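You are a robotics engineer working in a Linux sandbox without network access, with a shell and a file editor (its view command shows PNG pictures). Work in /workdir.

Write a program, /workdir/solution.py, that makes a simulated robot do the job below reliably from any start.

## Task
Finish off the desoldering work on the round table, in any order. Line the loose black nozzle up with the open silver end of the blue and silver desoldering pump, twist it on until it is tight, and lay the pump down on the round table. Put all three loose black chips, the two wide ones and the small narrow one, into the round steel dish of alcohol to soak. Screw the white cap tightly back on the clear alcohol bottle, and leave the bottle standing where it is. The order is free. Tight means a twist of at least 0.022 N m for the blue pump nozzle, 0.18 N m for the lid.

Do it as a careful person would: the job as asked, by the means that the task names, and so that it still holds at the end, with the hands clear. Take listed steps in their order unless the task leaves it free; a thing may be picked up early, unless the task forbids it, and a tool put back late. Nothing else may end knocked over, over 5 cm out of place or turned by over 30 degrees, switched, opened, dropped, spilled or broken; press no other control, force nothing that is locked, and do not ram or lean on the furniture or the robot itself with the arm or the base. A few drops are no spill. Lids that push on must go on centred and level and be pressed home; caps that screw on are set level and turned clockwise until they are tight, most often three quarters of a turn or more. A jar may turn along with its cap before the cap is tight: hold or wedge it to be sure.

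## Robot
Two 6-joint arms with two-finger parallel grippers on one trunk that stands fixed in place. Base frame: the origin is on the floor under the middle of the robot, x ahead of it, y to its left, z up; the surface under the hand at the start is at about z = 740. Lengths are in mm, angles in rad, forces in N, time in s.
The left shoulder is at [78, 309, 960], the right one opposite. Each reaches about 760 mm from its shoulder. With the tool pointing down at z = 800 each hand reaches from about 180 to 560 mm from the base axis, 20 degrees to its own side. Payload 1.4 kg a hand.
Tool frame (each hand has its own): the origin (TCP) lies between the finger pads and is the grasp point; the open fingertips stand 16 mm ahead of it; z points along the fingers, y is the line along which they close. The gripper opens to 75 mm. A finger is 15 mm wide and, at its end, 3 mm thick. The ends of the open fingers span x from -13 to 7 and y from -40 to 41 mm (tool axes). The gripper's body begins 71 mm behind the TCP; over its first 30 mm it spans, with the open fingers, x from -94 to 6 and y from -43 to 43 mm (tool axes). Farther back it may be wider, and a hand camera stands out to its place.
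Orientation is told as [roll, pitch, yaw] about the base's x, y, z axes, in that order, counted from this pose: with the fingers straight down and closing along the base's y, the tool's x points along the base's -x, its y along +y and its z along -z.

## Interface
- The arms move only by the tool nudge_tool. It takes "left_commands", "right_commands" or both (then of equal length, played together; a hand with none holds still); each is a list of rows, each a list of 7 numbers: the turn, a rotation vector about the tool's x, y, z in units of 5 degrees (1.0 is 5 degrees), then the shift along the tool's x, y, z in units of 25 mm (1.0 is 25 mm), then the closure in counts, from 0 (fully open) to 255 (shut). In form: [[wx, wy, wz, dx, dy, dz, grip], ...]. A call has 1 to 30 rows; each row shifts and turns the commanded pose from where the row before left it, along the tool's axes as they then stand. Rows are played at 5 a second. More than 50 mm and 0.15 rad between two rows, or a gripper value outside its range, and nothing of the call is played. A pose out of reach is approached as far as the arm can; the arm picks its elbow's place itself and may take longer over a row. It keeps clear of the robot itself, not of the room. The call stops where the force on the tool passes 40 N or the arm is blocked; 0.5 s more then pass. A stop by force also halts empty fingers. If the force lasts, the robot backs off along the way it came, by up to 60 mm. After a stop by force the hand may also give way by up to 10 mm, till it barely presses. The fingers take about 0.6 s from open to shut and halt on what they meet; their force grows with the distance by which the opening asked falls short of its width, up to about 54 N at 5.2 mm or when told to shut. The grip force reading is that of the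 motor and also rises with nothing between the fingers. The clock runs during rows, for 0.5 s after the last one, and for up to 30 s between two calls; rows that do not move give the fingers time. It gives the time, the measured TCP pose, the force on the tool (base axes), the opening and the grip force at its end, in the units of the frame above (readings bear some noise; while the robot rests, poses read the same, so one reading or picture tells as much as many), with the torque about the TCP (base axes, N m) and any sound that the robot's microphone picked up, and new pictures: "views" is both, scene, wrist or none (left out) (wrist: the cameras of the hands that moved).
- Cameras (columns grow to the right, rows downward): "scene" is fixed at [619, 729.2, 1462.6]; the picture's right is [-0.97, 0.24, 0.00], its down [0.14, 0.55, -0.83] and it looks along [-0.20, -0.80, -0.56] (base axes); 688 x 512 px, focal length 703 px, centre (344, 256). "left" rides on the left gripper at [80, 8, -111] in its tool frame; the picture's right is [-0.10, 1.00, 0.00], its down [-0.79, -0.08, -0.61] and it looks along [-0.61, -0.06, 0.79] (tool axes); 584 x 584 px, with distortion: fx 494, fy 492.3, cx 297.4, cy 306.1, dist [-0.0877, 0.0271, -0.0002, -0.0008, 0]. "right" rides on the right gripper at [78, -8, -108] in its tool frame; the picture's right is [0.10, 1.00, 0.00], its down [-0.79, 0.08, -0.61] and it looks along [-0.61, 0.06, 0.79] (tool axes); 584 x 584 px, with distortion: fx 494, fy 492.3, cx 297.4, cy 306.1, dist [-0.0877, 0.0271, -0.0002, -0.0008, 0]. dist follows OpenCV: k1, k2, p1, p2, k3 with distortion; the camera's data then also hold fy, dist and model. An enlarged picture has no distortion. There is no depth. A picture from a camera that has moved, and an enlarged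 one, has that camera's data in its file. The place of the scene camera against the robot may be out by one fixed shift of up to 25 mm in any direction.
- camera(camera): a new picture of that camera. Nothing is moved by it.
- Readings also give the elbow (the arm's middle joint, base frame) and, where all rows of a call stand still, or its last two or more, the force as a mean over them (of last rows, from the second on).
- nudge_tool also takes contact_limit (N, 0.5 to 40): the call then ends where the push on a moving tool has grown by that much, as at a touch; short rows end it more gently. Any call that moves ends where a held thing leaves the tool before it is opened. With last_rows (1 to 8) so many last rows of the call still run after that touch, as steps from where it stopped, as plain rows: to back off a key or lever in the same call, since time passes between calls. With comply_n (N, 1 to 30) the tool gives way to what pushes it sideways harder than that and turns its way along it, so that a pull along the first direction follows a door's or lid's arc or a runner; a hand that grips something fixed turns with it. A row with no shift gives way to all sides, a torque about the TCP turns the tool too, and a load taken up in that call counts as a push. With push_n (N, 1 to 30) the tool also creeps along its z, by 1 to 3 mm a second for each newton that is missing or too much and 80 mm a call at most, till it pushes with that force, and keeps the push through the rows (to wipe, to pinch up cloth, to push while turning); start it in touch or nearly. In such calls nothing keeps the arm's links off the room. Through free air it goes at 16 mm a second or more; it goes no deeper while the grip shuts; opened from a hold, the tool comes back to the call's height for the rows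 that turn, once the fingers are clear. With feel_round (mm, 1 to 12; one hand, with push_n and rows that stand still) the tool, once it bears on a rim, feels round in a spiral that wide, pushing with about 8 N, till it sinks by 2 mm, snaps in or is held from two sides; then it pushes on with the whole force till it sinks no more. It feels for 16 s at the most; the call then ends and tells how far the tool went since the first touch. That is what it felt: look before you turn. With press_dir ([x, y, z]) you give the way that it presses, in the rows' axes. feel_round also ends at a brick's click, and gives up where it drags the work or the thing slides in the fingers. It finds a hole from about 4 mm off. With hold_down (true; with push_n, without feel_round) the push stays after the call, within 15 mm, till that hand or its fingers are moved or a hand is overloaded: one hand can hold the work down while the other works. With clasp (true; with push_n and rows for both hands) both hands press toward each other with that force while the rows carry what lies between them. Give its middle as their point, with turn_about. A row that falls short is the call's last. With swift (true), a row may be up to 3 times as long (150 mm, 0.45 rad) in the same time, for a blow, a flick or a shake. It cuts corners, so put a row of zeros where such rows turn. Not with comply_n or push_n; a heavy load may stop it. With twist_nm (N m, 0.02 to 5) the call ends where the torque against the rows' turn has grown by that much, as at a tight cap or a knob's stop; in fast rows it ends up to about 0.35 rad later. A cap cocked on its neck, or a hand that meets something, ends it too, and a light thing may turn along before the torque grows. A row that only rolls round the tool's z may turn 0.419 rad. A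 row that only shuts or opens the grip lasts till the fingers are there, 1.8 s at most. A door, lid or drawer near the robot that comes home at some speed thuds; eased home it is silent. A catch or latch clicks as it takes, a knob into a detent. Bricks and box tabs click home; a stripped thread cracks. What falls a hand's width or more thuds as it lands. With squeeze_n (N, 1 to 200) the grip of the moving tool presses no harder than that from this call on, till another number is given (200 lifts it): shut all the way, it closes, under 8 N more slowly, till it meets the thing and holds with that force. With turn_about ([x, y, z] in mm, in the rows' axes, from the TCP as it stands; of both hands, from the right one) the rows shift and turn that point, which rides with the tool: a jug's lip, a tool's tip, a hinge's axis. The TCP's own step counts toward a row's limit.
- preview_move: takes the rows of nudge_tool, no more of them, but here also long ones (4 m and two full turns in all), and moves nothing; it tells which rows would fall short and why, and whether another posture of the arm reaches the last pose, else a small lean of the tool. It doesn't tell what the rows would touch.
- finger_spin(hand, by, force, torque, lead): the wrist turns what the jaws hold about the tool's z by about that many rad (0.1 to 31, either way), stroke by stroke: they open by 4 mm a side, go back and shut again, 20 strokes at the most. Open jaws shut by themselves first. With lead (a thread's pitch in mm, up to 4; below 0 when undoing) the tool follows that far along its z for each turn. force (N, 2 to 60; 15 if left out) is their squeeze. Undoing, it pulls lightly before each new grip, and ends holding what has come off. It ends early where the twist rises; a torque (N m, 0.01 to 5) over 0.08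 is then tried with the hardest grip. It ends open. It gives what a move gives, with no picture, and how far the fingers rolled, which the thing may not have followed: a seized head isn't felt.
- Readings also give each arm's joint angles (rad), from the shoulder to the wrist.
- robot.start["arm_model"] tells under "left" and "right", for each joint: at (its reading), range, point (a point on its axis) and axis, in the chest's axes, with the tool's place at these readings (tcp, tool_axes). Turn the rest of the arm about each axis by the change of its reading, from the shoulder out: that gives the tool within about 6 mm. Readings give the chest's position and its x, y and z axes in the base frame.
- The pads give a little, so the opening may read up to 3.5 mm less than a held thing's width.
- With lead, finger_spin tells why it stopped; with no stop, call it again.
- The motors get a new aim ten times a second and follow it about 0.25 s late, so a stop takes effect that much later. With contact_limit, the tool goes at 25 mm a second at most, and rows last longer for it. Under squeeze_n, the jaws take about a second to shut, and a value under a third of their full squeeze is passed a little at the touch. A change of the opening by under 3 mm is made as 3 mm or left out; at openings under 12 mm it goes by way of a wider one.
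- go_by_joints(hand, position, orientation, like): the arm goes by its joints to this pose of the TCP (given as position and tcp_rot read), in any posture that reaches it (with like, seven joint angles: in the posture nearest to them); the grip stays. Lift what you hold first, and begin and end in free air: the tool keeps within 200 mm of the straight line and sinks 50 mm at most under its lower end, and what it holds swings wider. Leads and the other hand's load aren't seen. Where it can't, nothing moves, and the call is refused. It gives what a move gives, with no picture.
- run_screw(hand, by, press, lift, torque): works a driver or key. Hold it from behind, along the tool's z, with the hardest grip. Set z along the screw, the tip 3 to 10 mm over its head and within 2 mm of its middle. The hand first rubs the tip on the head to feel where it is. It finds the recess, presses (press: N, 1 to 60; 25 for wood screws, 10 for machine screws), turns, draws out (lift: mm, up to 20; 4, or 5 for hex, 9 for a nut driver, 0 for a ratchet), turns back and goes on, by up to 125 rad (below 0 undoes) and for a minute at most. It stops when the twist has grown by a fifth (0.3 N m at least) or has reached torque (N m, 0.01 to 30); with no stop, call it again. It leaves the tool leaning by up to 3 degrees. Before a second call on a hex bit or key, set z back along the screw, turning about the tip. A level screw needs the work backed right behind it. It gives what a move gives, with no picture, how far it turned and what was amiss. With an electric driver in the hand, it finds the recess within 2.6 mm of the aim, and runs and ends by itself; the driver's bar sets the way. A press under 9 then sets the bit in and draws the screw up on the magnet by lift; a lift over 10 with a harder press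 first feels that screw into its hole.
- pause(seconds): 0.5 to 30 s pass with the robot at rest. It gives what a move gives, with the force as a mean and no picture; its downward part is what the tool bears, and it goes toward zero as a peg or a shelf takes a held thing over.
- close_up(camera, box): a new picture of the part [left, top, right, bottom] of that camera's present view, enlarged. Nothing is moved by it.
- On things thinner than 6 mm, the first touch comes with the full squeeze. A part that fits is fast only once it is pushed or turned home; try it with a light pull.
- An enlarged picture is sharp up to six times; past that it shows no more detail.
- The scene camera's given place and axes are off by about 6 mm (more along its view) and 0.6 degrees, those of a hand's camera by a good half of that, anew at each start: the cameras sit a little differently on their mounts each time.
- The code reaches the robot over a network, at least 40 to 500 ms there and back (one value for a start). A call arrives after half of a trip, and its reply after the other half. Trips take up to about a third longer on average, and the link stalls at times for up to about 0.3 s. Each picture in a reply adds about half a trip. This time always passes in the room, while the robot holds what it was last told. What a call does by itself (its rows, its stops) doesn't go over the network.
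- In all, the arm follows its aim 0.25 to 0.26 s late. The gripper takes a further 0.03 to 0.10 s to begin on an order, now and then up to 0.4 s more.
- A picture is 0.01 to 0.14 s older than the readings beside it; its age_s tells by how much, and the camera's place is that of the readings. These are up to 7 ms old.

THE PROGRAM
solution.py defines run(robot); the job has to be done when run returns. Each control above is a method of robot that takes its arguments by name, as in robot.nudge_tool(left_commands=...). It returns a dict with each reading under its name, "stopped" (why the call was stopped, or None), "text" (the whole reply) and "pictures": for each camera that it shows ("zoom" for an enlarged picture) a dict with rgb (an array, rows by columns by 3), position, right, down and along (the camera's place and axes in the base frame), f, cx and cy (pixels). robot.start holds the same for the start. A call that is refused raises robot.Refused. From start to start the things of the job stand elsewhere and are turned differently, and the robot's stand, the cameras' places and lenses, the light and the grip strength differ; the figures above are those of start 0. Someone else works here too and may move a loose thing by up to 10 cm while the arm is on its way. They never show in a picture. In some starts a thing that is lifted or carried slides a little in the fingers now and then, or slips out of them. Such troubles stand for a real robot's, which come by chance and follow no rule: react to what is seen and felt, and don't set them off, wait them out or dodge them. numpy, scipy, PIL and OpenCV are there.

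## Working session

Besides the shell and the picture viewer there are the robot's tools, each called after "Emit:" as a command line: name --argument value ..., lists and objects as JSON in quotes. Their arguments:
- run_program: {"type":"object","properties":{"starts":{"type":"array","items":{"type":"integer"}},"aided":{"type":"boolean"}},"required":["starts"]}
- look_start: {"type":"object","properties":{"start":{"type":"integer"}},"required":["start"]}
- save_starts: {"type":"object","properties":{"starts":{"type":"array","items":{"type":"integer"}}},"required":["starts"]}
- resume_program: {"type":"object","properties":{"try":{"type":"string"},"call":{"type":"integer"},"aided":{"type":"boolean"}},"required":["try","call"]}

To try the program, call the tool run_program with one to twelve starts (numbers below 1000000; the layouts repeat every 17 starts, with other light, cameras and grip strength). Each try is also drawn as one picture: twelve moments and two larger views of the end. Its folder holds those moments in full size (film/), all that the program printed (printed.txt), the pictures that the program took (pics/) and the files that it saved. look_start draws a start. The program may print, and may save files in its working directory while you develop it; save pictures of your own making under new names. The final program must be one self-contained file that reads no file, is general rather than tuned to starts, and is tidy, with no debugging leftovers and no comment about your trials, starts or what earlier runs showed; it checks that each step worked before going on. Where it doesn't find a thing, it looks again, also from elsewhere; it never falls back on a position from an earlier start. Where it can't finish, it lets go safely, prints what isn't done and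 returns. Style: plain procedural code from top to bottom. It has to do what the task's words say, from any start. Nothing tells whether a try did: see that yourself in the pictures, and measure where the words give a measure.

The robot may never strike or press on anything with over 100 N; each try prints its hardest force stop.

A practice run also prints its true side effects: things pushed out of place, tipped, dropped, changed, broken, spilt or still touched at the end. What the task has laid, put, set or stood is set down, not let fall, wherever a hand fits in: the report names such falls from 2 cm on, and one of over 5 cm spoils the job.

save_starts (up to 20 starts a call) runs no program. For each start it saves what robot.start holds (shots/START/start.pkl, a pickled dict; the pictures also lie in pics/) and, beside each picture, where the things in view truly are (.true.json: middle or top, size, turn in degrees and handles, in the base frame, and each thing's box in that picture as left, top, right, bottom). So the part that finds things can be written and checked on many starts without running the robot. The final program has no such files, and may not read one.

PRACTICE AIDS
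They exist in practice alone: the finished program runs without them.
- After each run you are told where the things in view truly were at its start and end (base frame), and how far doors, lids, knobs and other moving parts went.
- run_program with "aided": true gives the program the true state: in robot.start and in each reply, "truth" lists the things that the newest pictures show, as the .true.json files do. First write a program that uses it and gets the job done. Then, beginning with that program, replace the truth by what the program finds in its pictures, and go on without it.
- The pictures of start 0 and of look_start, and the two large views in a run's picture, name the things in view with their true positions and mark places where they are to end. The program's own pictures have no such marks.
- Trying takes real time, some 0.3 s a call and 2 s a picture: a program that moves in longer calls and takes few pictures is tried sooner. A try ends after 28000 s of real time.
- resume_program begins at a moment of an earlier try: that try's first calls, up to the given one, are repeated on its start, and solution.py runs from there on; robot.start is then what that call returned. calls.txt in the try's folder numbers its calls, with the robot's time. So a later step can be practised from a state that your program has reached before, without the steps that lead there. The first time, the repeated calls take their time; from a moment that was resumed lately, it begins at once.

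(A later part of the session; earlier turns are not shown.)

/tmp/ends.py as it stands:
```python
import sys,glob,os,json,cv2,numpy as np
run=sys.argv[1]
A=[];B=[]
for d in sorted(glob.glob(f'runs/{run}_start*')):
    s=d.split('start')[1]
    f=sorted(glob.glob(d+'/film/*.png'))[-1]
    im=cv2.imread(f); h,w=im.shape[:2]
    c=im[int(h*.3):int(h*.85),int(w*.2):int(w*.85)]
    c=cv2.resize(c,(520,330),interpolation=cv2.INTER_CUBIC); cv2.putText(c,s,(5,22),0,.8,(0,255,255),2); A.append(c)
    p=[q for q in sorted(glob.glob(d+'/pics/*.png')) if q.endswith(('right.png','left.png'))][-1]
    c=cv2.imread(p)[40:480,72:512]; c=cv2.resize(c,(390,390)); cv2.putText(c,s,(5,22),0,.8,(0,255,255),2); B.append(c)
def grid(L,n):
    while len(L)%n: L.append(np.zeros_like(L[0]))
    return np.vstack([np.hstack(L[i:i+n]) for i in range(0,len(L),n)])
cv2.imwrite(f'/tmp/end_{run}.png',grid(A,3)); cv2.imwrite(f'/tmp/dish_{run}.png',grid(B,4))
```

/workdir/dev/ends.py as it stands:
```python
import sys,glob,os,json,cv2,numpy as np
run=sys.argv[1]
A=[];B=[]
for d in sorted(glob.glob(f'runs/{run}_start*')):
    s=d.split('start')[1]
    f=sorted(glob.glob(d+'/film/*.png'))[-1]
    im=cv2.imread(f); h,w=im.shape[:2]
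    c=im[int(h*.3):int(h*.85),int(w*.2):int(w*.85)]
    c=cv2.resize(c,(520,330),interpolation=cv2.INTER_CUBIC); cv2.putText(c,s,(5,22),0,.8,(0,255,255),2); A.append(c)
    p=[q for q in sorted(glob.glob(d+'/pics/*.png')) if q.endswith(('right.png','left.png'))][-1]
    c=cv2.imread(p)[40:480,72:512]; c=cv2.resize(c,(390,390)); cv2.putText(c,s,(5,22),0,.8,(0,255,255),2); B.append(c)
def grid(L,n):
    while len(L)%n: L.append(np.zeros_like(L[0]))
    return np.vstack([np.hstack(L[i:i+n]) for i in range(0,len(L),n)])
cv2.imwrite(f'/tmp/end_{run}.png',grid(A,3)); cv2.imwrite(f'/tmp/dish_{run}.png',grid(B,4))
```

View /tmp/end_051.png

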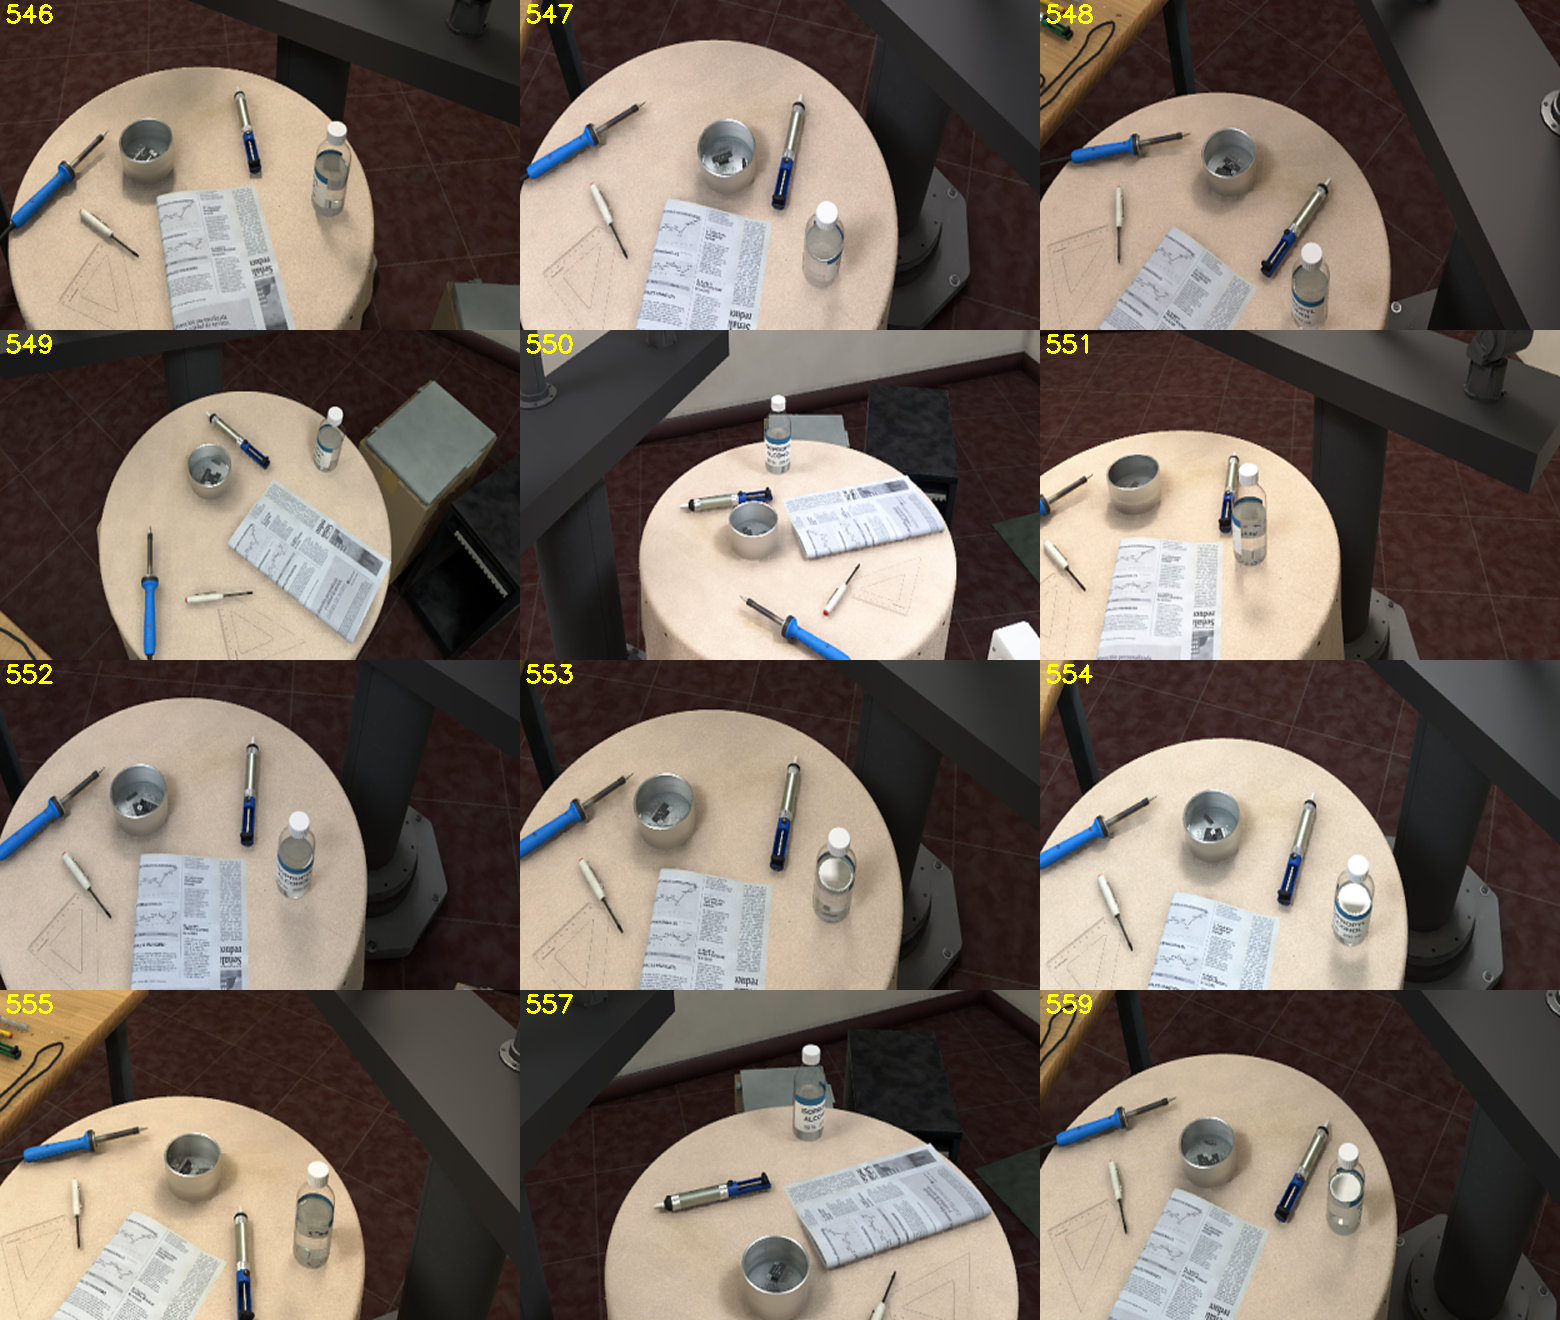

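View /tmp/dish_051.png

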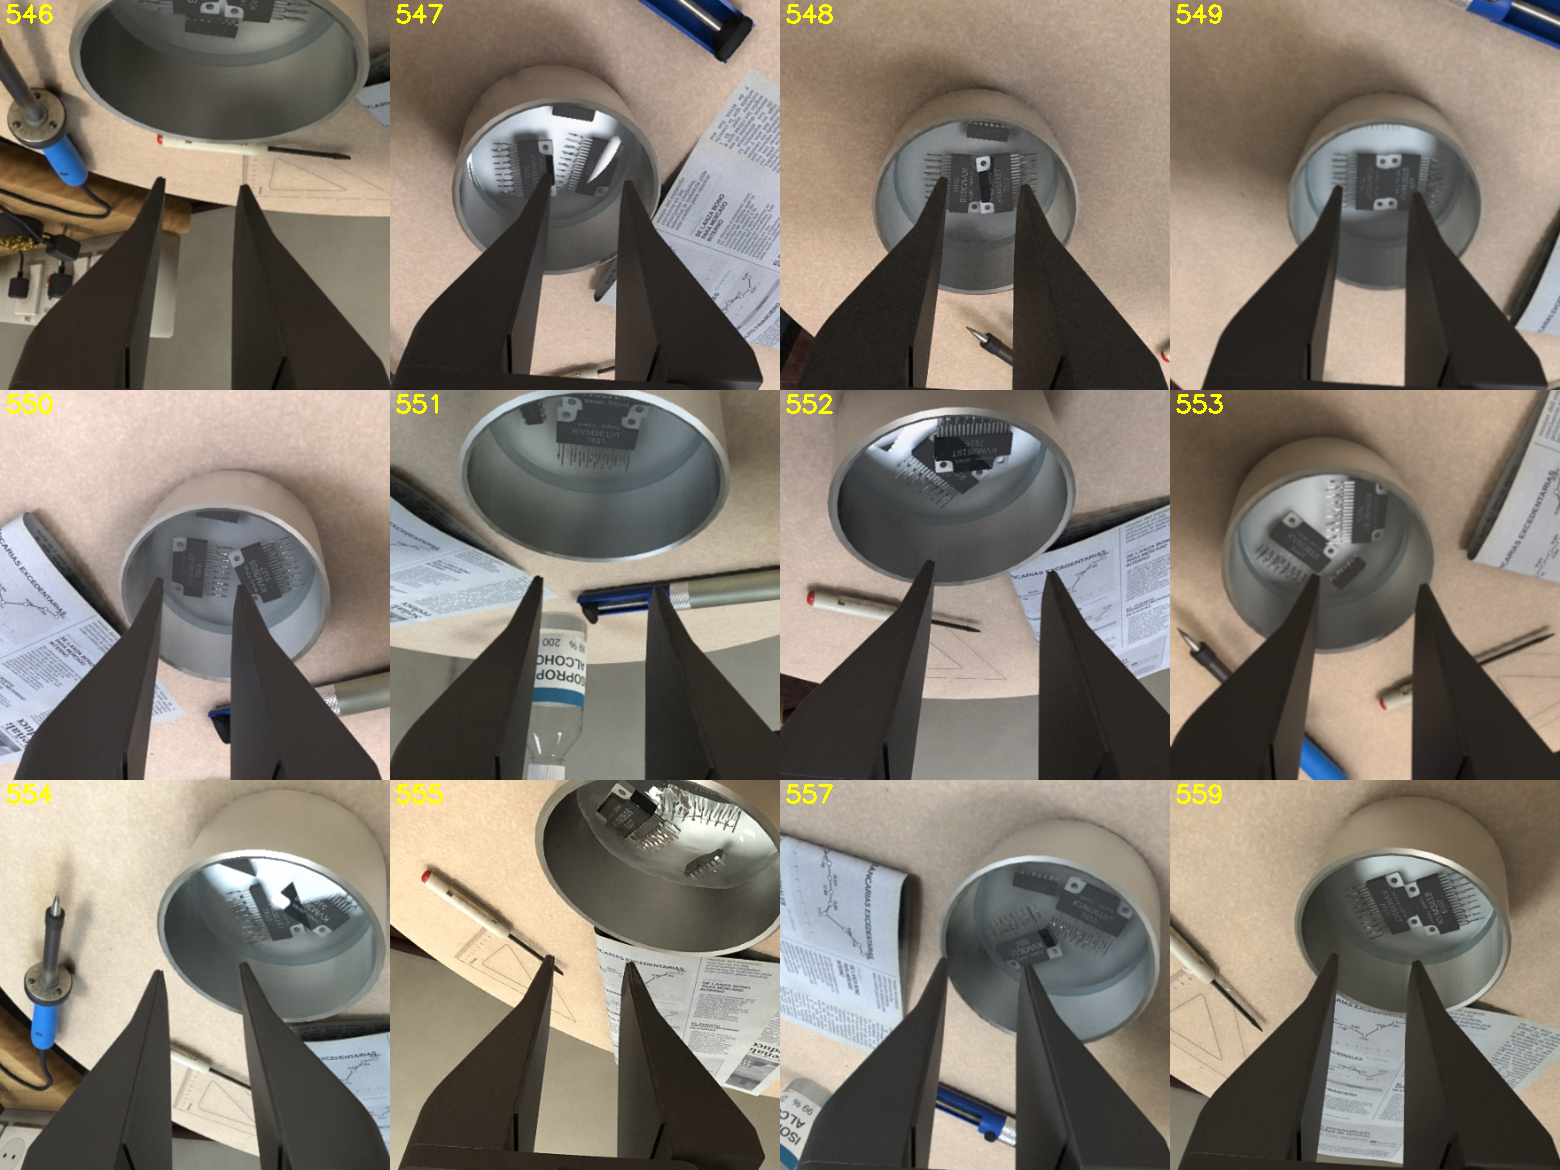

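Emit:
run_program --starts '[556,558,560,561,562,563,564,567,569,571,572,574]'

```text
start 556: the program ran to its end; ended at 682 s after 321 calls; force stops 0; side effects: none; picture: runs/052_start556/film.png
truly, at the start (base frame, mm): alcohol bottle middle [473.0, 158.0, 806.0], turned -89.0 degrees; salvaged KVM3618T driver chip middle [423.0, -198.0, 742.0], turned -39.0 degrees; wash dish middle [490.0, -101.0, 763.0], turned 24.0 degrees; salvaged KVM3618 driver chip middle [452.0, -245.0, 742.0], turned -88.0 degrees; logic chip middle [385.0, -139.0, 743.0], turned 55.0 degrees; blue desoldering pump middle [384.0, -14.0, 750.0], turned -52.0 degrees; round table top [530.0, -35.0, 740.0], turned -45.0 degrees; blue pump nozzle middle [332.0, -120.0, 753.0], turned -45.0 degrees; blue pump release button middle [395.0, -6.0, 761.0], slid to -0.0 (shut 0.0, open 2.0); lid middle [290.0, 35.0, 748.0], turned -45.0 degrees; blue pump plunger middle [434.0, 24.0, 753.0], slid to -0.0 (shut 0.0, open 26.0); blue soldering iron middle [624.0, -232.0, 755.0], turned -97.0 degrees; white pocket screwdriver middle [650.0, -110.0, 746.0], turned 174.0 degrees
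truly, at the end (base frame, mm): alcohol bottle middle [475.0, 156.0, 806.0], turned -89.0 degrees; wash dish middle [490.0, -101.0, 763.0], turned 24.0 degrees; logic chip middle [484.0, -77.0, 747.0], turned 23.0 degrees; blue desoldering pump middle [385.0, -13.0, 750.0], turned -52.0 degrees; round table top [530.0, -35.0, 740.0], turned -45.0 degrees
truly, parts that move: blue pump release button slides from 0 (shut) to 2 (open) mm: -0 at the start, -0 to -0 on the way, -0 at the end; blue pump plunger slides from 0 (shut) to 26 (open) mm: -0 at the start, -0 to -0 on the way, -0 at the end
All steps are done.

start 558: the program ran to its end; ended at 703 s after 354 calls; force stops 0; side effects: none; picture: runs/052_start558/film.png
truly, at the start (base frame, mm): alcohol bottle middle [359.0, 146.0, 806.0], turned 79.0 degrees; salvaged KVM3618T driver chip middle [448.0, -232.0, 742.0], turned 119.0 degrees; wash dish middle [481.0, -99.0, 763.0], turned -45.0 degrees; salvaged KVM3618 driver chip middle [365.0, -86.0, 742.0], turned 135.0 degrees; logic chip middle [417.0, -20.0, 743.0], turned -144.0 degrees; blue desoldering pump middle [348.0, 21.0, 750.0], turned -52.0 degrees; round table top [495.0, 0.0, 740.0], turned -45.0 degrees; blue pump nozzle middle [297.0, -85.0, 753.0], turned -45.0 degrees; blue pump release button middle [360.0, 30.0, 761.0], slid to -0.0 (shut 0.0, open 2.0); lid middle [255.0, 71.0, 748.0], turned -45.0 degrees; blue pump plunger middle [399.0, 60.0, 753.0], slid to -0.0 (shut 0.0, open 26.0); blue soldering iron middle [588.0, -197.0, 755.0], turned -97.0 degrees; white pocket screwdriver middle [615.0, -75.0, 746.0], turned 174.0 degrees
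truly, at the end (base frame, mm): alcohol bottle middle [361.0, 145.0, 806.0], turned 79.0 degrees; wash dish middle [481.0, -99.0, 763.0], turned -45.0 degrees; logic chip middle [455.0, -93.0, 747.0], turned 94.0 degrees; blue desoldering pump middle [348.0, 22.0, 750.0], turned -55.0 degrees; round table top [495.0, 0.0, 740.0], turned -45.0 degrees; lid middle [361.0, 145.0, 868.0], turned 43.0 degrees
truly, parts that move: blue pump release button slides from 0 (shut) to 2 (open) mm: -0 at the start, -0 to -0 on the way, -0 at the end; blue pump plunger slides from 0 (shut) to 26 (open) mm: -0 at the start, -0 to -0 on the way, -0 at the end; green pump plunger slides from 0 (shut) to 26 (open) mm: -0 at the start, -0 to -0 on the way, -0 at the end
An attempt to put a wide chip into the dish failed: the fingers missed the wide chip.
All steps are done.

start 560: the program ran to its end; ended at 713 s after 368 calls; force stops 0; side effects: none; picture: runs/052_start560/film.png
truly, at the start (base frame, mm): alcohol bottle middle [486.0, 133.0, 806.0], turned 60.0 degrees; salvaged KVM3618T driver chip middle [589.0, -141.0, 742.0], turned -146.0 degrees; wash dish middle [513.0, -82.0, 763.0], turned 52.0 degrees; salvaged KVM3618 driver chip middle [538.0, -263.0, 742.0], turned -148.0 degrees; logic chip middle [467.0, -138.0, 743.0], turned -42.0 degrees; blue desoldering pump middle [454.0, -14.0, 750.0], turned -52.0 degrees; round table top [601.0, -35.0, 740.0], turned -45.0 degrees; blue pump nozzle middle [403.0, -120.0, 753.0], turned -45.0 degrees; blue pump release button middle [466.0, -6.0, 761.0], slid to -0.0 (shut 0.0, open 2.0); lid middle [361.0, 35.0, 748.0], turned -45.0 degrees; blue pump plunger middle [505.0, 24.0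, 753.0], slid to -0.0 (shut 0.0, open 26.0); blue soldering iron middle [694.0, -232.0, 755.0], turned -97.0 degrees
truly, at the end (base frame, mm): alcohol bottle middle [489.0, 132.0, 806.0], turned 60.0 degrees; wash dish middle [513.0, -84.0, 763.0], turned 51.0 degrees; logic chip middle [494.0, -106.0, 748.0], turned -66.0 degrees; blue desoldering pump middle [451.0, -8.0, 750.0], turned -52.0 degrees; round table top [601.0, -35.0, 740.0], turned -45.0 degrees
truly, parts that move: blue pump release button slides from 0 (shut) to 2 (open) mm: -0 at the start, -0 to -0 on the way, -0 at the end; blue pump plunger slides from 0 (shut) to 26 (open) mm: -0 at the start, -0 to -0 on the way, -0 at the end; green pump plunger slides from 0 (shut) to 26 (open) mm: -0 at the start, -0 to -0 on the way, -0 at the end
All steps are done.

start 561: the program ran to its end; ended at 669 s after 326 calls; force stops 0; side effects: none; picture: runs/052_start561/film.png
truly, at the start (base frame, mm): alcohol bottle middle [421.0, 126.0, 806.0], turned 173.0 degrees; salvaged KVM3618T driver chip middle [370.0, -169.0, 742.0], turned -114.0 degrees; wash dish middle [484.0, -107.0, 763.0], turned 86.0 degrees; salvaged KVM3618 driver chip middle [461.0, -256.0, 742.0], turned -111.0 degrees; logic chip middle [423.0, -49.0, 743.0], turned 89.0 degrees; blue desoldering pump middle [384.0, -14.0, 750.0], turned -52.0 degrees; round table top [530.0, -35.0, 740.0], turned -45.0 degrees; blue pump nozzle middle [332.0, -120.0, 753.0], turned -45.0 degrees; blue pump release button middle [395.0, -5.0, 761.0], slid to -0.0 (shut 0.0, open 2.0); lid middle [290.0, 35.0, 748.0], turned -45.0 degrees; blue pump plunger middle [434.0, 24.0, 753.0], slid to -0.0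 (shut 0.0, open 26.0); blue soldering iron middle [624.0, -232.0, 755.0], turned -97.0 degrees; white pocket screwdriver middle [650.0, -110.0, 746.0], turned 174.0 degrees
truly, at the end (base frame, mm): alcohol bottle middle [418.0, 119.0, 806.0], turned 175.0 degrees; salvaged KVM3618T driver chip middle [483.0, -124.0, 746.0], turned -3.0 degrees; wash dish middle [484.0, -107.0, 763.0], turned 86.0 degrees; logic chip middle [453.0, -101.0, 748.0], turned 86.0 degrees; blue desoldering pump middle [384.0, -16.0, 750.0], turned -51.0 degrees; round table top [530.0, -35.0, 740.0], turned -45.0 degrees
truly, parts that move: blue pump release button slides from 0 (shut) to 2 (open) mm: -0 at the start, -0 to -0 on the way, -0 at the end; blue pump plunger slides from 0 (shut) to 26 (open) mm: -0 at the start, -0 to -0 on the way, -0 at the end
All steps are done.

start 562: the program ran to its end; ended at 678 s after 399 calls; force stops 0; side effects: none; picture: runs/052_start562/film.png
truly, at the start (base frame, mm): alcohol bottle middle [423.0, 144.0, 806.0], turned -93.0 degrees; salvaged KVM3618T driver chip middle [436.0, -72.0, 742.0], turned 137.0 degrees; wash dish middle [523.0, -94.0, 763.0], turned 147.0 degrees; salvaged KVM3618 driver chip middle [546.0, -265.0, 742.0], turned 69.0 degrees; logic chip middle [513.0, -216.0, 743.0], turned -60.0 degrees; blue desoldering pump middle [419.0, 21.0, 750.0], turned -52.0 degrees; round table top [566.0, 0.0, 740.0], turned -45.0 degrees; lid middle [325.0, 71.0, 748.0], turned -45.0 degrees; blue pump nozzle middle [368.0, -85.0, 753.0], turned -45.0 degrees; blue pump release button middle [430.0, 30.0, 761.0], slid to -0.0 (shut 0.0, open 2.0); blue pump plunger middle [469.0, 60.0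, 753.0], slid to -0.0 (shut 0.0, open 26.0); newspaper middle [657.0, 100.0, 744.0], its own corners [[498.0, 76.0, 740.0], [524.0, 46.0, 740.0], [722.0, 227.0, 740.0], [697.0, 256.0, 740.0]], 57% lying open; blue soldering iron middle [659.0, -197.0, 755.0], turned -97.0 degrees; white pocket screwdriver middle [686.0, -74.0, 746.0], turned 174.0 degrees
truly, at the end (base frame, mm): alcohol bottle middle [423.0, 141.0, 806.0], turned -92.0 degrees; salvaged KVM3618T driver chip middle [521.0, -80.0, 748.0], turned -170.0 degrees; wash dish middle [523.0, -94.0, 763.0], turned 147.0 degrees; blue desoldering pump middle [419.0, 22.0, 750.0], turned -55.0 degrees; round table top [566.0, 0.0, 740.0], turned -45.0 degrees
truly, parts that move: blue pump release button slides from 0 (shut) to 2 (open) mm: -0 at the start, -0 to -0 on the way, -0 at the end; blue pump plunger slides from 0 (shut) to 26 (open) mm: -0 at the start, -0 to -0 on the way, -0 at the end; green pump plunger slides from 0 (shut) to 26 (open) mm: -0 at the start, -0 to -0 on the way, -0 at the end
An attempt to put the narrow chip into the dish failed: the fingers missed the narrow chip.
All steps are done.

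start 563: the program ran to its end; ended at 622 s after 326 calls; force stops 0; side effects: none; picture: runs/052_start563/film.png
truly, at the start (base frame, mm): alcohol bottle middle [402.0, 195.0, 806.0], turned 1.0 degrees; salvaged KVM3618T driver chip middle [372.0, -81.0, 742.0], turned 101.0 degrees; wash dish middle [481.0, -99.0, 763.0], turned -45.0 degrees; salvaged KVM3618 driver chip middle [408.0, -202.0, 742.0], turned -112.0 degrees; logic chip middle [383.0, -3.0, 743.0], turned -127.0 degrees; blue desoldering pump middle [348.0, 21.0, 750.0], turned -52.0 degrees; round table top [495.0, 0.0, 740.0], turned -45.0 degrees; lid middle [255.0, 71.0, 748.0], turned -45.0 degrees; blue pump release button middle [360.0, 30.0, 761.0], slid to -0.0 (shut 0.0, open 2.0); blue pump nozzle middle [297.0, -85.0, 753.0], turned -45.0 degrees; blue pump plunger middle [399.0, 60.0, 753.0], slid to -0.0 (shut 0.0, open 26.0); newspaper middle [586.0, 100.0, 744.0], its own corners [[427.0, 76.0, 740.0], [454.0, 46.0, 740.0], [652.0, 227.0, 740.0], [626.0, 256.0, 740.0]], 57% lying open; white pocket screwdriver middle [615.0, -74.0, 746.0], turned 174.0 degrees
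truly, at the end (base frame, mm): alcohol bottle middle [402.0, 195.0, 806.0], turned -1.0 degrees; salvaged KVM3618T driver chip middle [479.0, -119.0, 746.0], turned 178.0 degrees; wash dish middle [481.0, -99.0, 763.0], turned -45.0 degrees; logic chip middle [506.0, -101.0, 747.0], turned -95.0 degrees; blue desoldering pump middle [347.0, 21.0, 750.0], turned -54.0 degrees; round table top [495.0, 0.0, 740.0], turned -45.0 degrees; lid middle [402.0, 195.0, 868.0], turned 24.0 degrees
truly, parts that move: blue pump release button slides from 0 (shut) to 2 (open) mm: -0 at the start, -0 to -0 on the way, -0 at the end; blue pump plunger slides from 0 (shut) to 26 (open) mm: -0 at the start, -0 to -0 on the way, -0 at the end
All steps are done.

start 564: the program ran to its end; ended at 712 s after 367 calls; force stops 0; side effects: none; picture: runs/052_start564/film.png
truly, at the start (base frame, mm): alcohol bottle middle [450.0, 205.0, 806.0], turned -102.0 degrees; salvaged KVM3618T driver chip middle [406.0, -97.0, 742.0], turned -119.0 degrees; wash dish middle [465.0, 6.0, 763.0], turned 49.0 degrees; salvaged KVM3618 driver chip middle [482.0, -187.0, 742.0], turned -61.0 degrees; logic chip middle [454.0, -114.0, 743.0], turned 163.0 degrees; blue desoldering pump middle [384.0, 56.0, 750.0], turned -52.0 degrees; round table top [530.0, 36.0, 740.0], turned -45.0 degrees; blue pump nozzle middle [332.0, -49.0, 753.0], turned -45.0 degrees; blue pump release button middle [395.0, 65.0, 761.0], slid to -0.0 (shut 0.0, open 2.0); lid middle [290.0, 106.0, 748.0], turned -45.0 degrees; blue pump plunger middle [434.0, 95.0, 753.0], slid to -0.0 (shut 0.0, open 26.0); blue soldering iron middle [624.0, -161.0, 755.0], turned -97.0 degrees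; white pocket screwdriver middle [650.0, -39.0, 746.0], turned 174.0 degrees
truly, at the end (base frame, mm): alcohol bottle middle [450.0, 205.0, 806.0], turned -110.0 degrees; wash dish middle [465.0, 6.0, 763.0], turned 49.0 degrees; blue desoldering pump middle [388.0, 56.0, 750.0], turned -52.0 degrees; round table top [530.0, 36.0, 740.0], turned -45.0 degrees; lid middle [450.0, 205.0, 868.0], turned 20.0 degrees
truly, parts that move: blue pump release button slides from 0 (shut) to 2 (open) mm: -0 at the start, -0 to -0 on the way, -0 at the end; blue pump plunger slides from 0 (shut) to 26 (open) mm: -0 at the start, -0 to -0 on the way, -0 at the end
An attempt to put the narrow chip into the dish failed: the fingers missed the narrow chip.
All steps are done.

start 567: the program ran to its end; ended at 655 s after 317 calls; force stops 0; side effects: none; picture: runs/052_start567/film.png
truly, at the start (base frame, mm): alcohol bottle middle [415.0, 194.0, 806.0], turned 32.0 degrees; salvaged KVM3618T driver chip middle [455.0, -132.0, 742.0], turned -43.0 degrees; wash dish middle [467.0, -13.0, 763.0], turned 3.0 degrees; salvaged KVM3618 driver chip middle [489.0, -215.0, 742.0], turned -8.0 degrees; logic chip middle [374.0, -97.0, 743.0], turned -66.0 degrees; blue desoldering pump middle [384.0, 56.0, 750.0], turned -52.0 degrees; round table top [530.0, 35.0, 740.0], turned -45.0 degrees; blue pump nozzle middle [332.0, -49.0, 753.0], turned -45.0 degrees; blue pump release button middle [395.0, 65.0, 761.0], slid to -0.0 (shut 0.0, open 2.0); lid middle [290.0, 106.0, 748.0], turned -45.0 degrees; blue pump plunger middle [434.0, 95.0, 753.0], slid to -0.0 (shut 0.0, open 26.0); blue soldering iron middle [624.0, -161.0, 755.0],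 turned -97.0 degrees; white pocket screwdriver middle [650.0, -39.0, 746.0], turned 174.0 degrees
truly, at the end (base frame, mm): alcohol bottle middle [415.0, 193.0, 806.0], turned 31.0 degrees; wash dish middle [466.0, -13.0, 763.0], turned 3.0 degrees; logic chip middle [478.0, -33.0, 747.0], turned 6.0 degrees; blue desoldering pump middle [388.0, 58.0, 750.0], turned -52.0 degrees; round table top [530.0, 35.0, 740.0], turned -45.0 degrees; lid middle [415.0, 193.0, 868.0], turned 36.0 degrees
truly, parts that move: blue pump release button slides from 0 (shut) to 2 (open) mm: -0 at the start, -0 to -0 on the way, -0 at the end; blue pump plunger slides from 0 (shut) to 26 (open) mm: -0 at the start, -0 to -0 on the way, -0 at the end; green pump plunger slides from 0 (shut) to 26 (open) mm: -0 at the start, -0 to -0 on the way, -0 at the end
All steps are done.

start 569: the program ran to its end; ended at 579 s after 337 calls; force stops 0; side effects: none; picture: runs/052_start569/film.png
truly, at the start (base frame, mm): alcohol bottle middle [512.0, 118.0, 806.0], turned 123.0 degrees; salvaged KVM3618T driver chip middle [529.0, -233.0, 742.0], turned -76.0 degrees; wash dish middle [587.0, -134.0, 763.0], turned -45.0 degrees; salvaged KVM3618 driver chip middle [582.0, -293.0, 742.0], turned 19.0 degrees; logic chip middle [499.0, -122.0, 743.0], turned -137.0 degrees; blue desoldering pump middle [454.0, -14.0, 750.0], turned -52.0 degrees; round table top [601.0, -35.0, 740.0], turned -45.0 degrees; blue pump nozzle middle [403.0, -120.0, 753.0], turned -45.0 degrees; lid middle [361.0, 35.0, 748.0], turned -45.0 degrees; blue pump plunger middle [505.0, 25.0, 753.0], slid to -0.0 (shut 0.0, open 26.0)
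truly, at the end (base frame, mm): alcohol bottle middle [509.0, 110.0, 806.0], turned 122.0 degrees; wash dish middle [587.0, -134.0, 763.0], turned -45.0 degrees; logic chip middle [612.0, -134.0, 747.0], turned -84.0 degrees; blue desoldering pump middle [456.0, -15.0, 750.0], turned -52.0 degrees; round table top [601.0, -35.0, 740.0], turned -45.0 degrees
truly, parts that move: blue pump plunger slides from 0 (shut) to 26 (open) mm: -0 at the start, -0 to -0 on the way, -0 at the end; blue pump release button slides from 0 (shut) to 2 (open) mm: -0 at the start, -0 to -0 on the way, -0 at the end; green pump plunger slides from 0 (shut) to 26 (open) mm: -0 at the start, -0 to -0 on the way, -0 at the end
All steps are done.

start 571: the program ran to its end; ended at 622 s after 378 calls; force stops 0; side effects: none; picture: runs/052_start571/film.png
truly, at the start (base frame, mm): alcohol bottle middle [464.0, 187.0, 806.0], turned 113.0 degrees; salvaged KVM3618T driver chip middle [459.0, -117.0, 742.0], turned 94.0 degrees; wash dish middle [542.0, -50.0, 763.0], turned 130.0 degrees; salvaged KVM3618 driver chip middle [511.0, -172.0, 742.0], turned 9.0 degrees; logic chip middle [476.0, -22.0, 743.0], turned 21.0 degrees; blue desoldering pump middle [454.0, 56.0, 750.0], turned -52.0 degrees; round table top [601.0, 35.0, 740.0], turned -45.0 degrees; blue pump nozzle middle [403.0, -49.0, 753.0], turned -45.0 degrees; lid middle [361.0, 106.0, 748.0], turned -45.0 degrees; blue pump release button middle [466.0, 65.0, 761.0], slid to -0.0 (shut 0.0, open 2.0); blue pump plunger middle [505.0, 95.0, 753.0], slid to -0.0 (shut 0.0, open 26.0)
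truly, at the end (base frame, mm): alcohol bottle middle [465.0, 186.0, 806.0], turned 110.0 degrees; wash dish middle [542.0, -50.0, 763.0], turned 130.0 degrees; logic chip middle [529.0, -66.0, 747.0], turned 64.0 degrees; blue desoldering pump middle [459.0, 55.0, 750.0], turned -54.0 degrees; round table top [601.0, 35.0, 740.0], turned -45.0 degrees
truly, parts that move: blue pump release button slides from 0 (shut) to 2 (open) mm: -0 at the start, -0 to -0 on the way, -0 at the end; blue pump plunger slides from 0 (shut) to 26 (open) mm: -0 at the start, -0 to -0 on the way, -0 at the end; green pump plunger slides from 0 (shut) to 26 (open) mm: -0 at the start, -0 to -0 on the way, -0 at the end
All steps are done.

start 572: the program ran to its end; ended at 657 s after 316 calls; force stops 0; side effects: none; picture: runs/052_start572/film.png
truly, at the start (base frame, mm): alcohol bottle middle [385.0, 107.0, 806.0], turned -52.0 degrees; salvaged KVM3618T driver chip middle [419.0, -53.0, 742.0], turned 50.0 degrees; wash dish middle [504.0, -75.0, 763.0], turned -157.0 degrees; salvaged KVM3618 driver chip middle [401.0, -125.0, 742.0], turned -158.0 degrees; logic chip middle [334.0, -51.0, 743.0], turned -13.0 degrees; blue desoldering pump middle [419.0, 21.0, 750.0], turned -52.0 degrees; round table top [566.0, 0.0, 740.0], turned -45.0 degrees; lid middle [325.0, 71.0, 748.0], turned -45.0 degrees; blue pump nozzle middle [368.0, -85.0, 753.0], turned -45.0 degrees; blue pump release button middle [430.0, 30.0, 761.0], slid to -0.0 (shut 0.0, open 2.0); blue pump plunger middle [469.0, 60.0, 753.0], slid to -0.0 (shut 0.0, open 26.0); newspaper middle [657.0, 100.0, 744.0], its own corners [[498.0, 76.0, 740.0], [524.0, 46.0, 740.0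], [722.0, 227.0, 740.0], [697.0, 256.0, 740.0]], 57% lying open; blue soldering iron middle [659.0, -197.0, 755.0], turned -97.0 degrees; white pocket screwdriver middle [686.0, -74.0, 746.0], turned 174.0 degrees
truly, at the end (base frame, mm): alcohol bottle middle [387.0, 100.0, 806.0], turned -62.0 degrees; wash dish middle [504.0, -75.0, 763.0], turned -157.0 degrees; salvaged KVM3618 driver chip middle [514.0, -93.0, 746.0], turned -150.0 degrees; blue desoldering pump middle [469.0, 74.0, 750.0], turned -22.0 degrees; round table top [566.0, 0.0, 740.0], turned -45.0 degrees
truly, parts that move: blue pump release button slides from 0 (shut) to 2 (open) mm: -0 at the start, -0 to -0 on the way, -0 at the end; blue pump plunger slides from 0 (shut) to 26 (open) mm: -0 at the start, -0 to -0 on the way, -0 at the end
All steps are done.

start 574: the program ran to its end; ended at 672 s after 442 calls; force stops 0; side effects: none; picture: runs/052_start574/film.png
truly, at the start (base frame, mm): alcohol bottle middle [496.0, 277.0, 806.0], turned 62.0 degrees; salvaged KVM3618T driver chip middle [509.0, 41.0, 742.0], turned -158.0 degrees; wash dish middle [552.0, -28.0, 763.0], turned -45.0 degrees; salvaged KVM3618 driver chip middle [502.0, -129.0, 742.0], turned 48.0 degrees; logic chip middle [512.0, -86.0, 743.0], turned -45.0 degrees; blue desoldering pump middle [419.0, 92.0, 750.0], turned -52.0 degrees; round table top [566.0, 71.0, 740.0], turned -45.0 degrees; blue pump nozzle middle [368.0, -14.0, 753.0], turned -45.0 degrees; lid middle [325.0, 142.0, 748.0], turned -45.0 degrees; blue pump release button middle [430.0, 101.0, 761.0], slid to -0.0 (shut 0.0, open 2.0); blue pump plunger middle [469.0, 131.0, 753.0], slid to -0.0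 (shut 0.0, open 26.0)
truly, at the end (base frame, mm): alcohol bottle middle [498.0, 275.0, 806.0], turned 62.0 degrees; salvaged KVM3618T driver chip middle [545.0, -39.0, 746.0], turned -145.0 degrees; wash dish middle [552.0, -28.0, 763.0], turned -45.0 degrees; salvaged KVM3618 driver chip middle [571.0, -22.0, 749.0], turned 14.0 degrees; logic chip middle [543.0, 0.0, 748.0], turned -147.0 degrees; blue desoldering pump middle [416.0, 94.0, 750.0], turned -54.0 degrees; round table top [566.0, 71.0, 740.0], turned -45.0 degrees; lid middle [498.0, 275.0, 868.0], turned -2.0 degrees
truly, parts that move: blue pump release button slides from 0 (shut) to 2 (open) mm: -0 at the start, -0 to -0 on the way, -0 at the end; blue pump plunger slides from 0 (shut) to 26 (open) mm: -0 at the start, -0 to -0 on the way, -0 at the end; green pump plunger slides from 0 (shut) to 26 (open) mm: -0 at the start, -0 to -0 on the way, -0 at the end; green pump release button slides from 0 (shut) to 2 (open) mm: -0 at the start, -0 to -0 on the way, -0 at the end
All steps are done.
```

```bash
cd /workdir; python3 dev/ends.py 052
```

```text
(no output)
```

View /tmp/end_052.png

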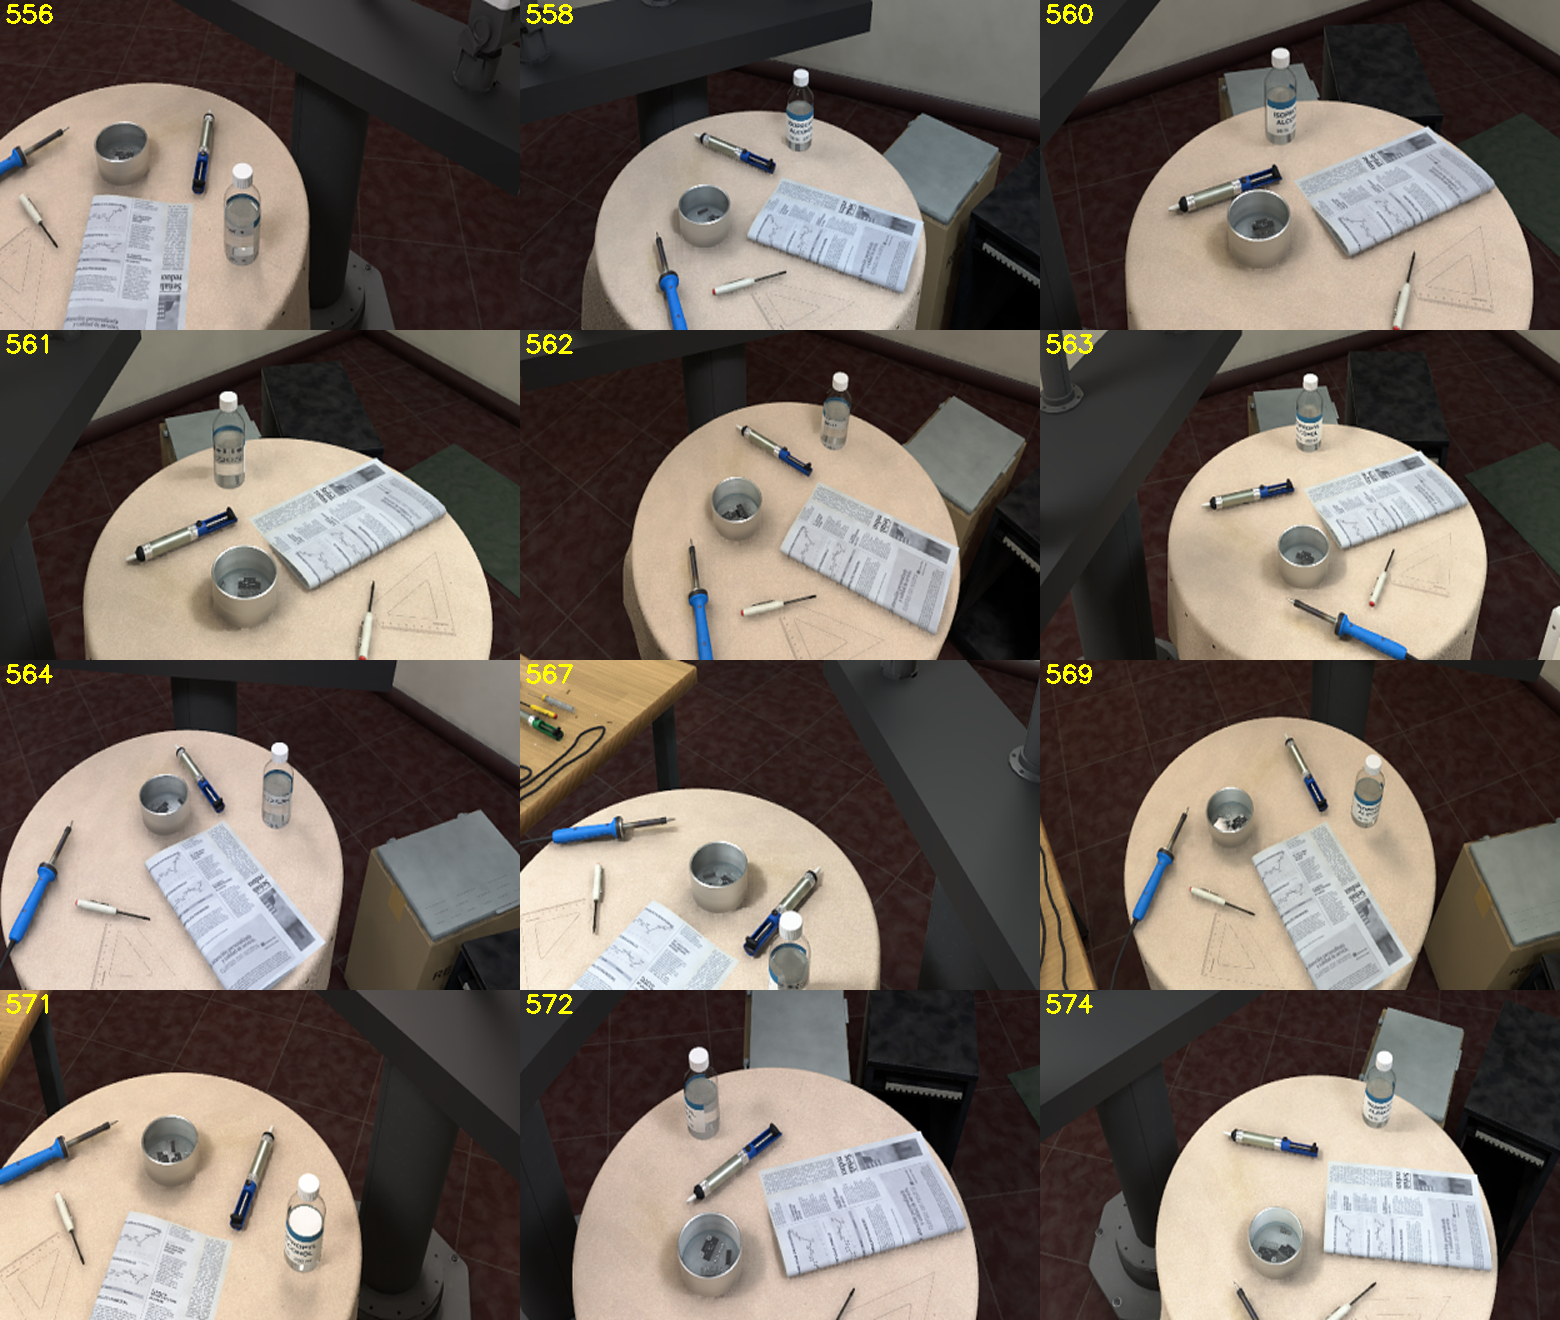

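View /tmp/dish_052.png

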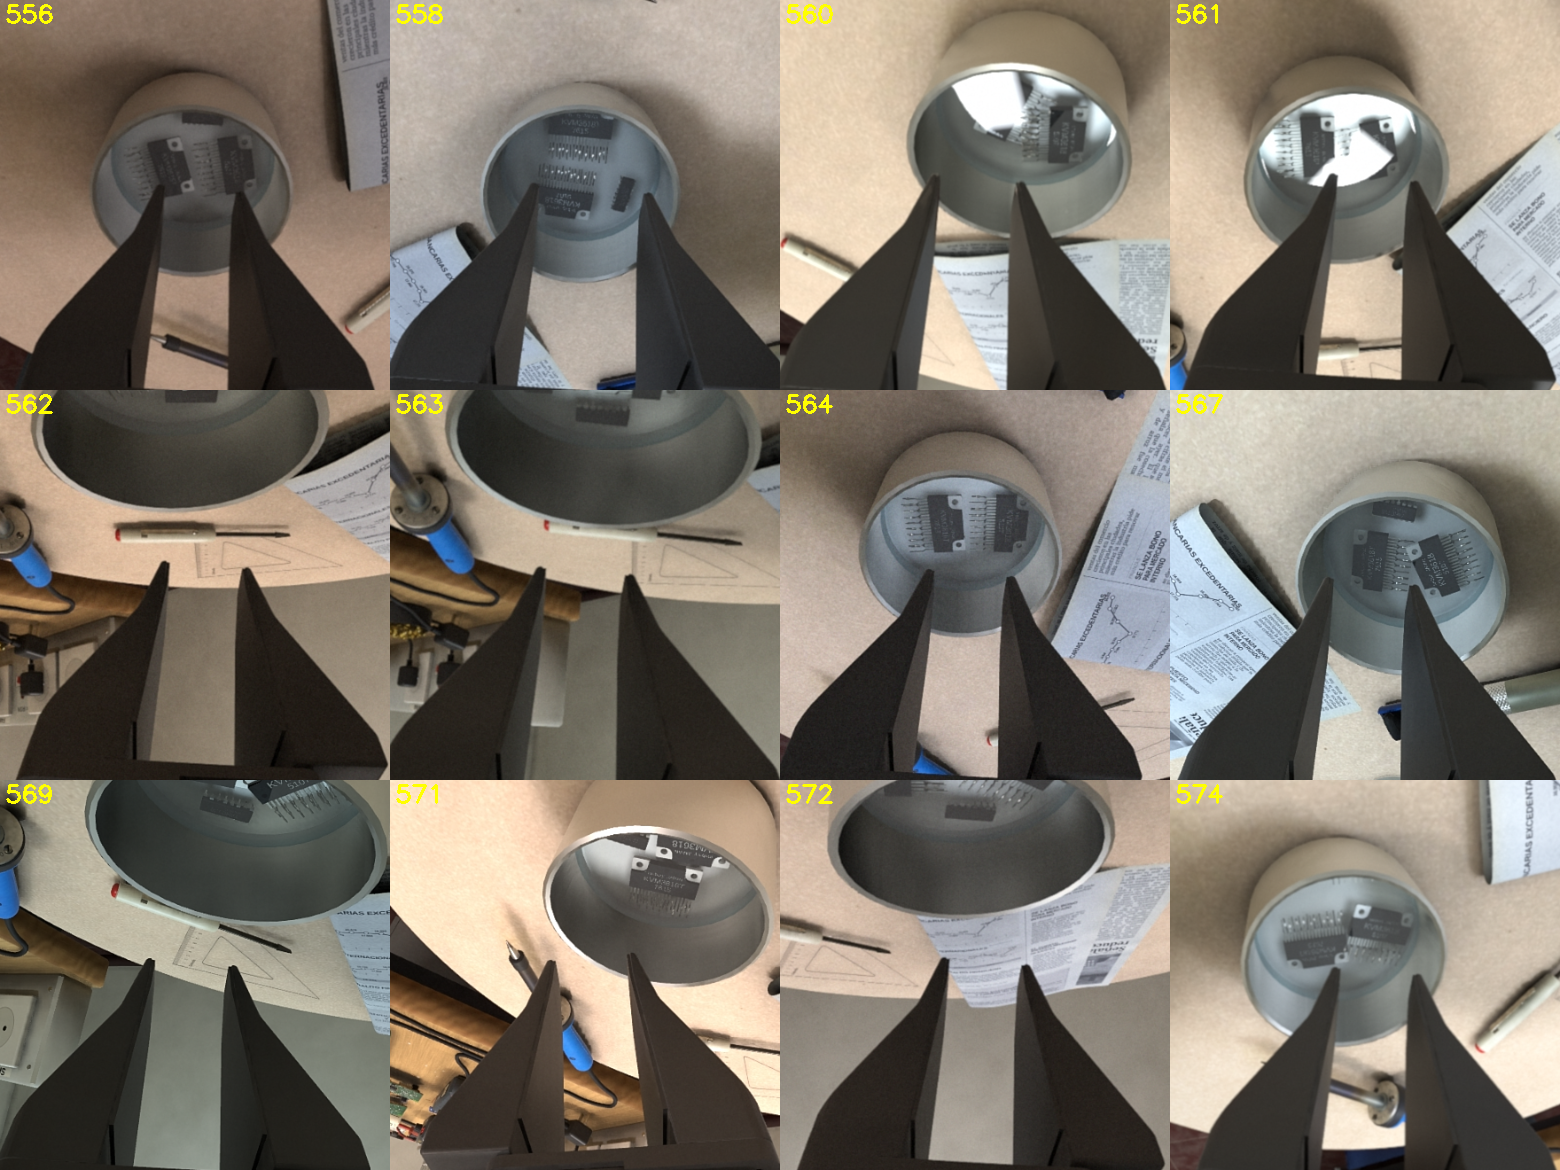

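```bash
cd /workdir; cat > /tmp/miss.py <<'EOF'
import glob,re,cv2,numpy as np
rows=[]
for d in ['051_start551','051_start552','051_start553','052_start558','052_start562','052_start564']:
    P=sorted(glob.glob(f'runs/{d}/pics/*.png')); N=[p.split('/')[-1][4:-4] for p in P]
    # the second survey begins with a run of five left pictures
    k=[i for i in range(20,len(N)-5) if N[i:i+6]==['left']*5+['right']][-1]
    a,b=P[k-2],P[k-1]
    ims=[cv2.resize(cv2.imread(p)[0:440,72:512],(300,300)) for p in (a,b)]
    for im,p in zip(ims,(a,b)): cv2.putText(im,d[-3:]+' '+p.split('/')[-1][:-4],(4,16),0,.55,(0,255,255),2)
    rows.append(np.hstack(ims))
cv2.imwrite('/tmp/m.png',np.vstack([np.hstack(rows[i:i+2]) for i in (0,2,4)]))
EOF
python3 /tmp/miss.py; python3 -c "
import cv2,glob
im=cv2.imread('runs/052_start564/film.png'); print(im.shape); h,w=im.shape[:2]
f=sorted(glob.glob('runs/052_start564/film/*.png'))[-1]; a=cv2.imread(f); print(a.shape)
cv2.imwrite('/tmp/e.png',im[h//2:])"
```

```text
(1000, 1280, 3)
(400, 640, 3)
```

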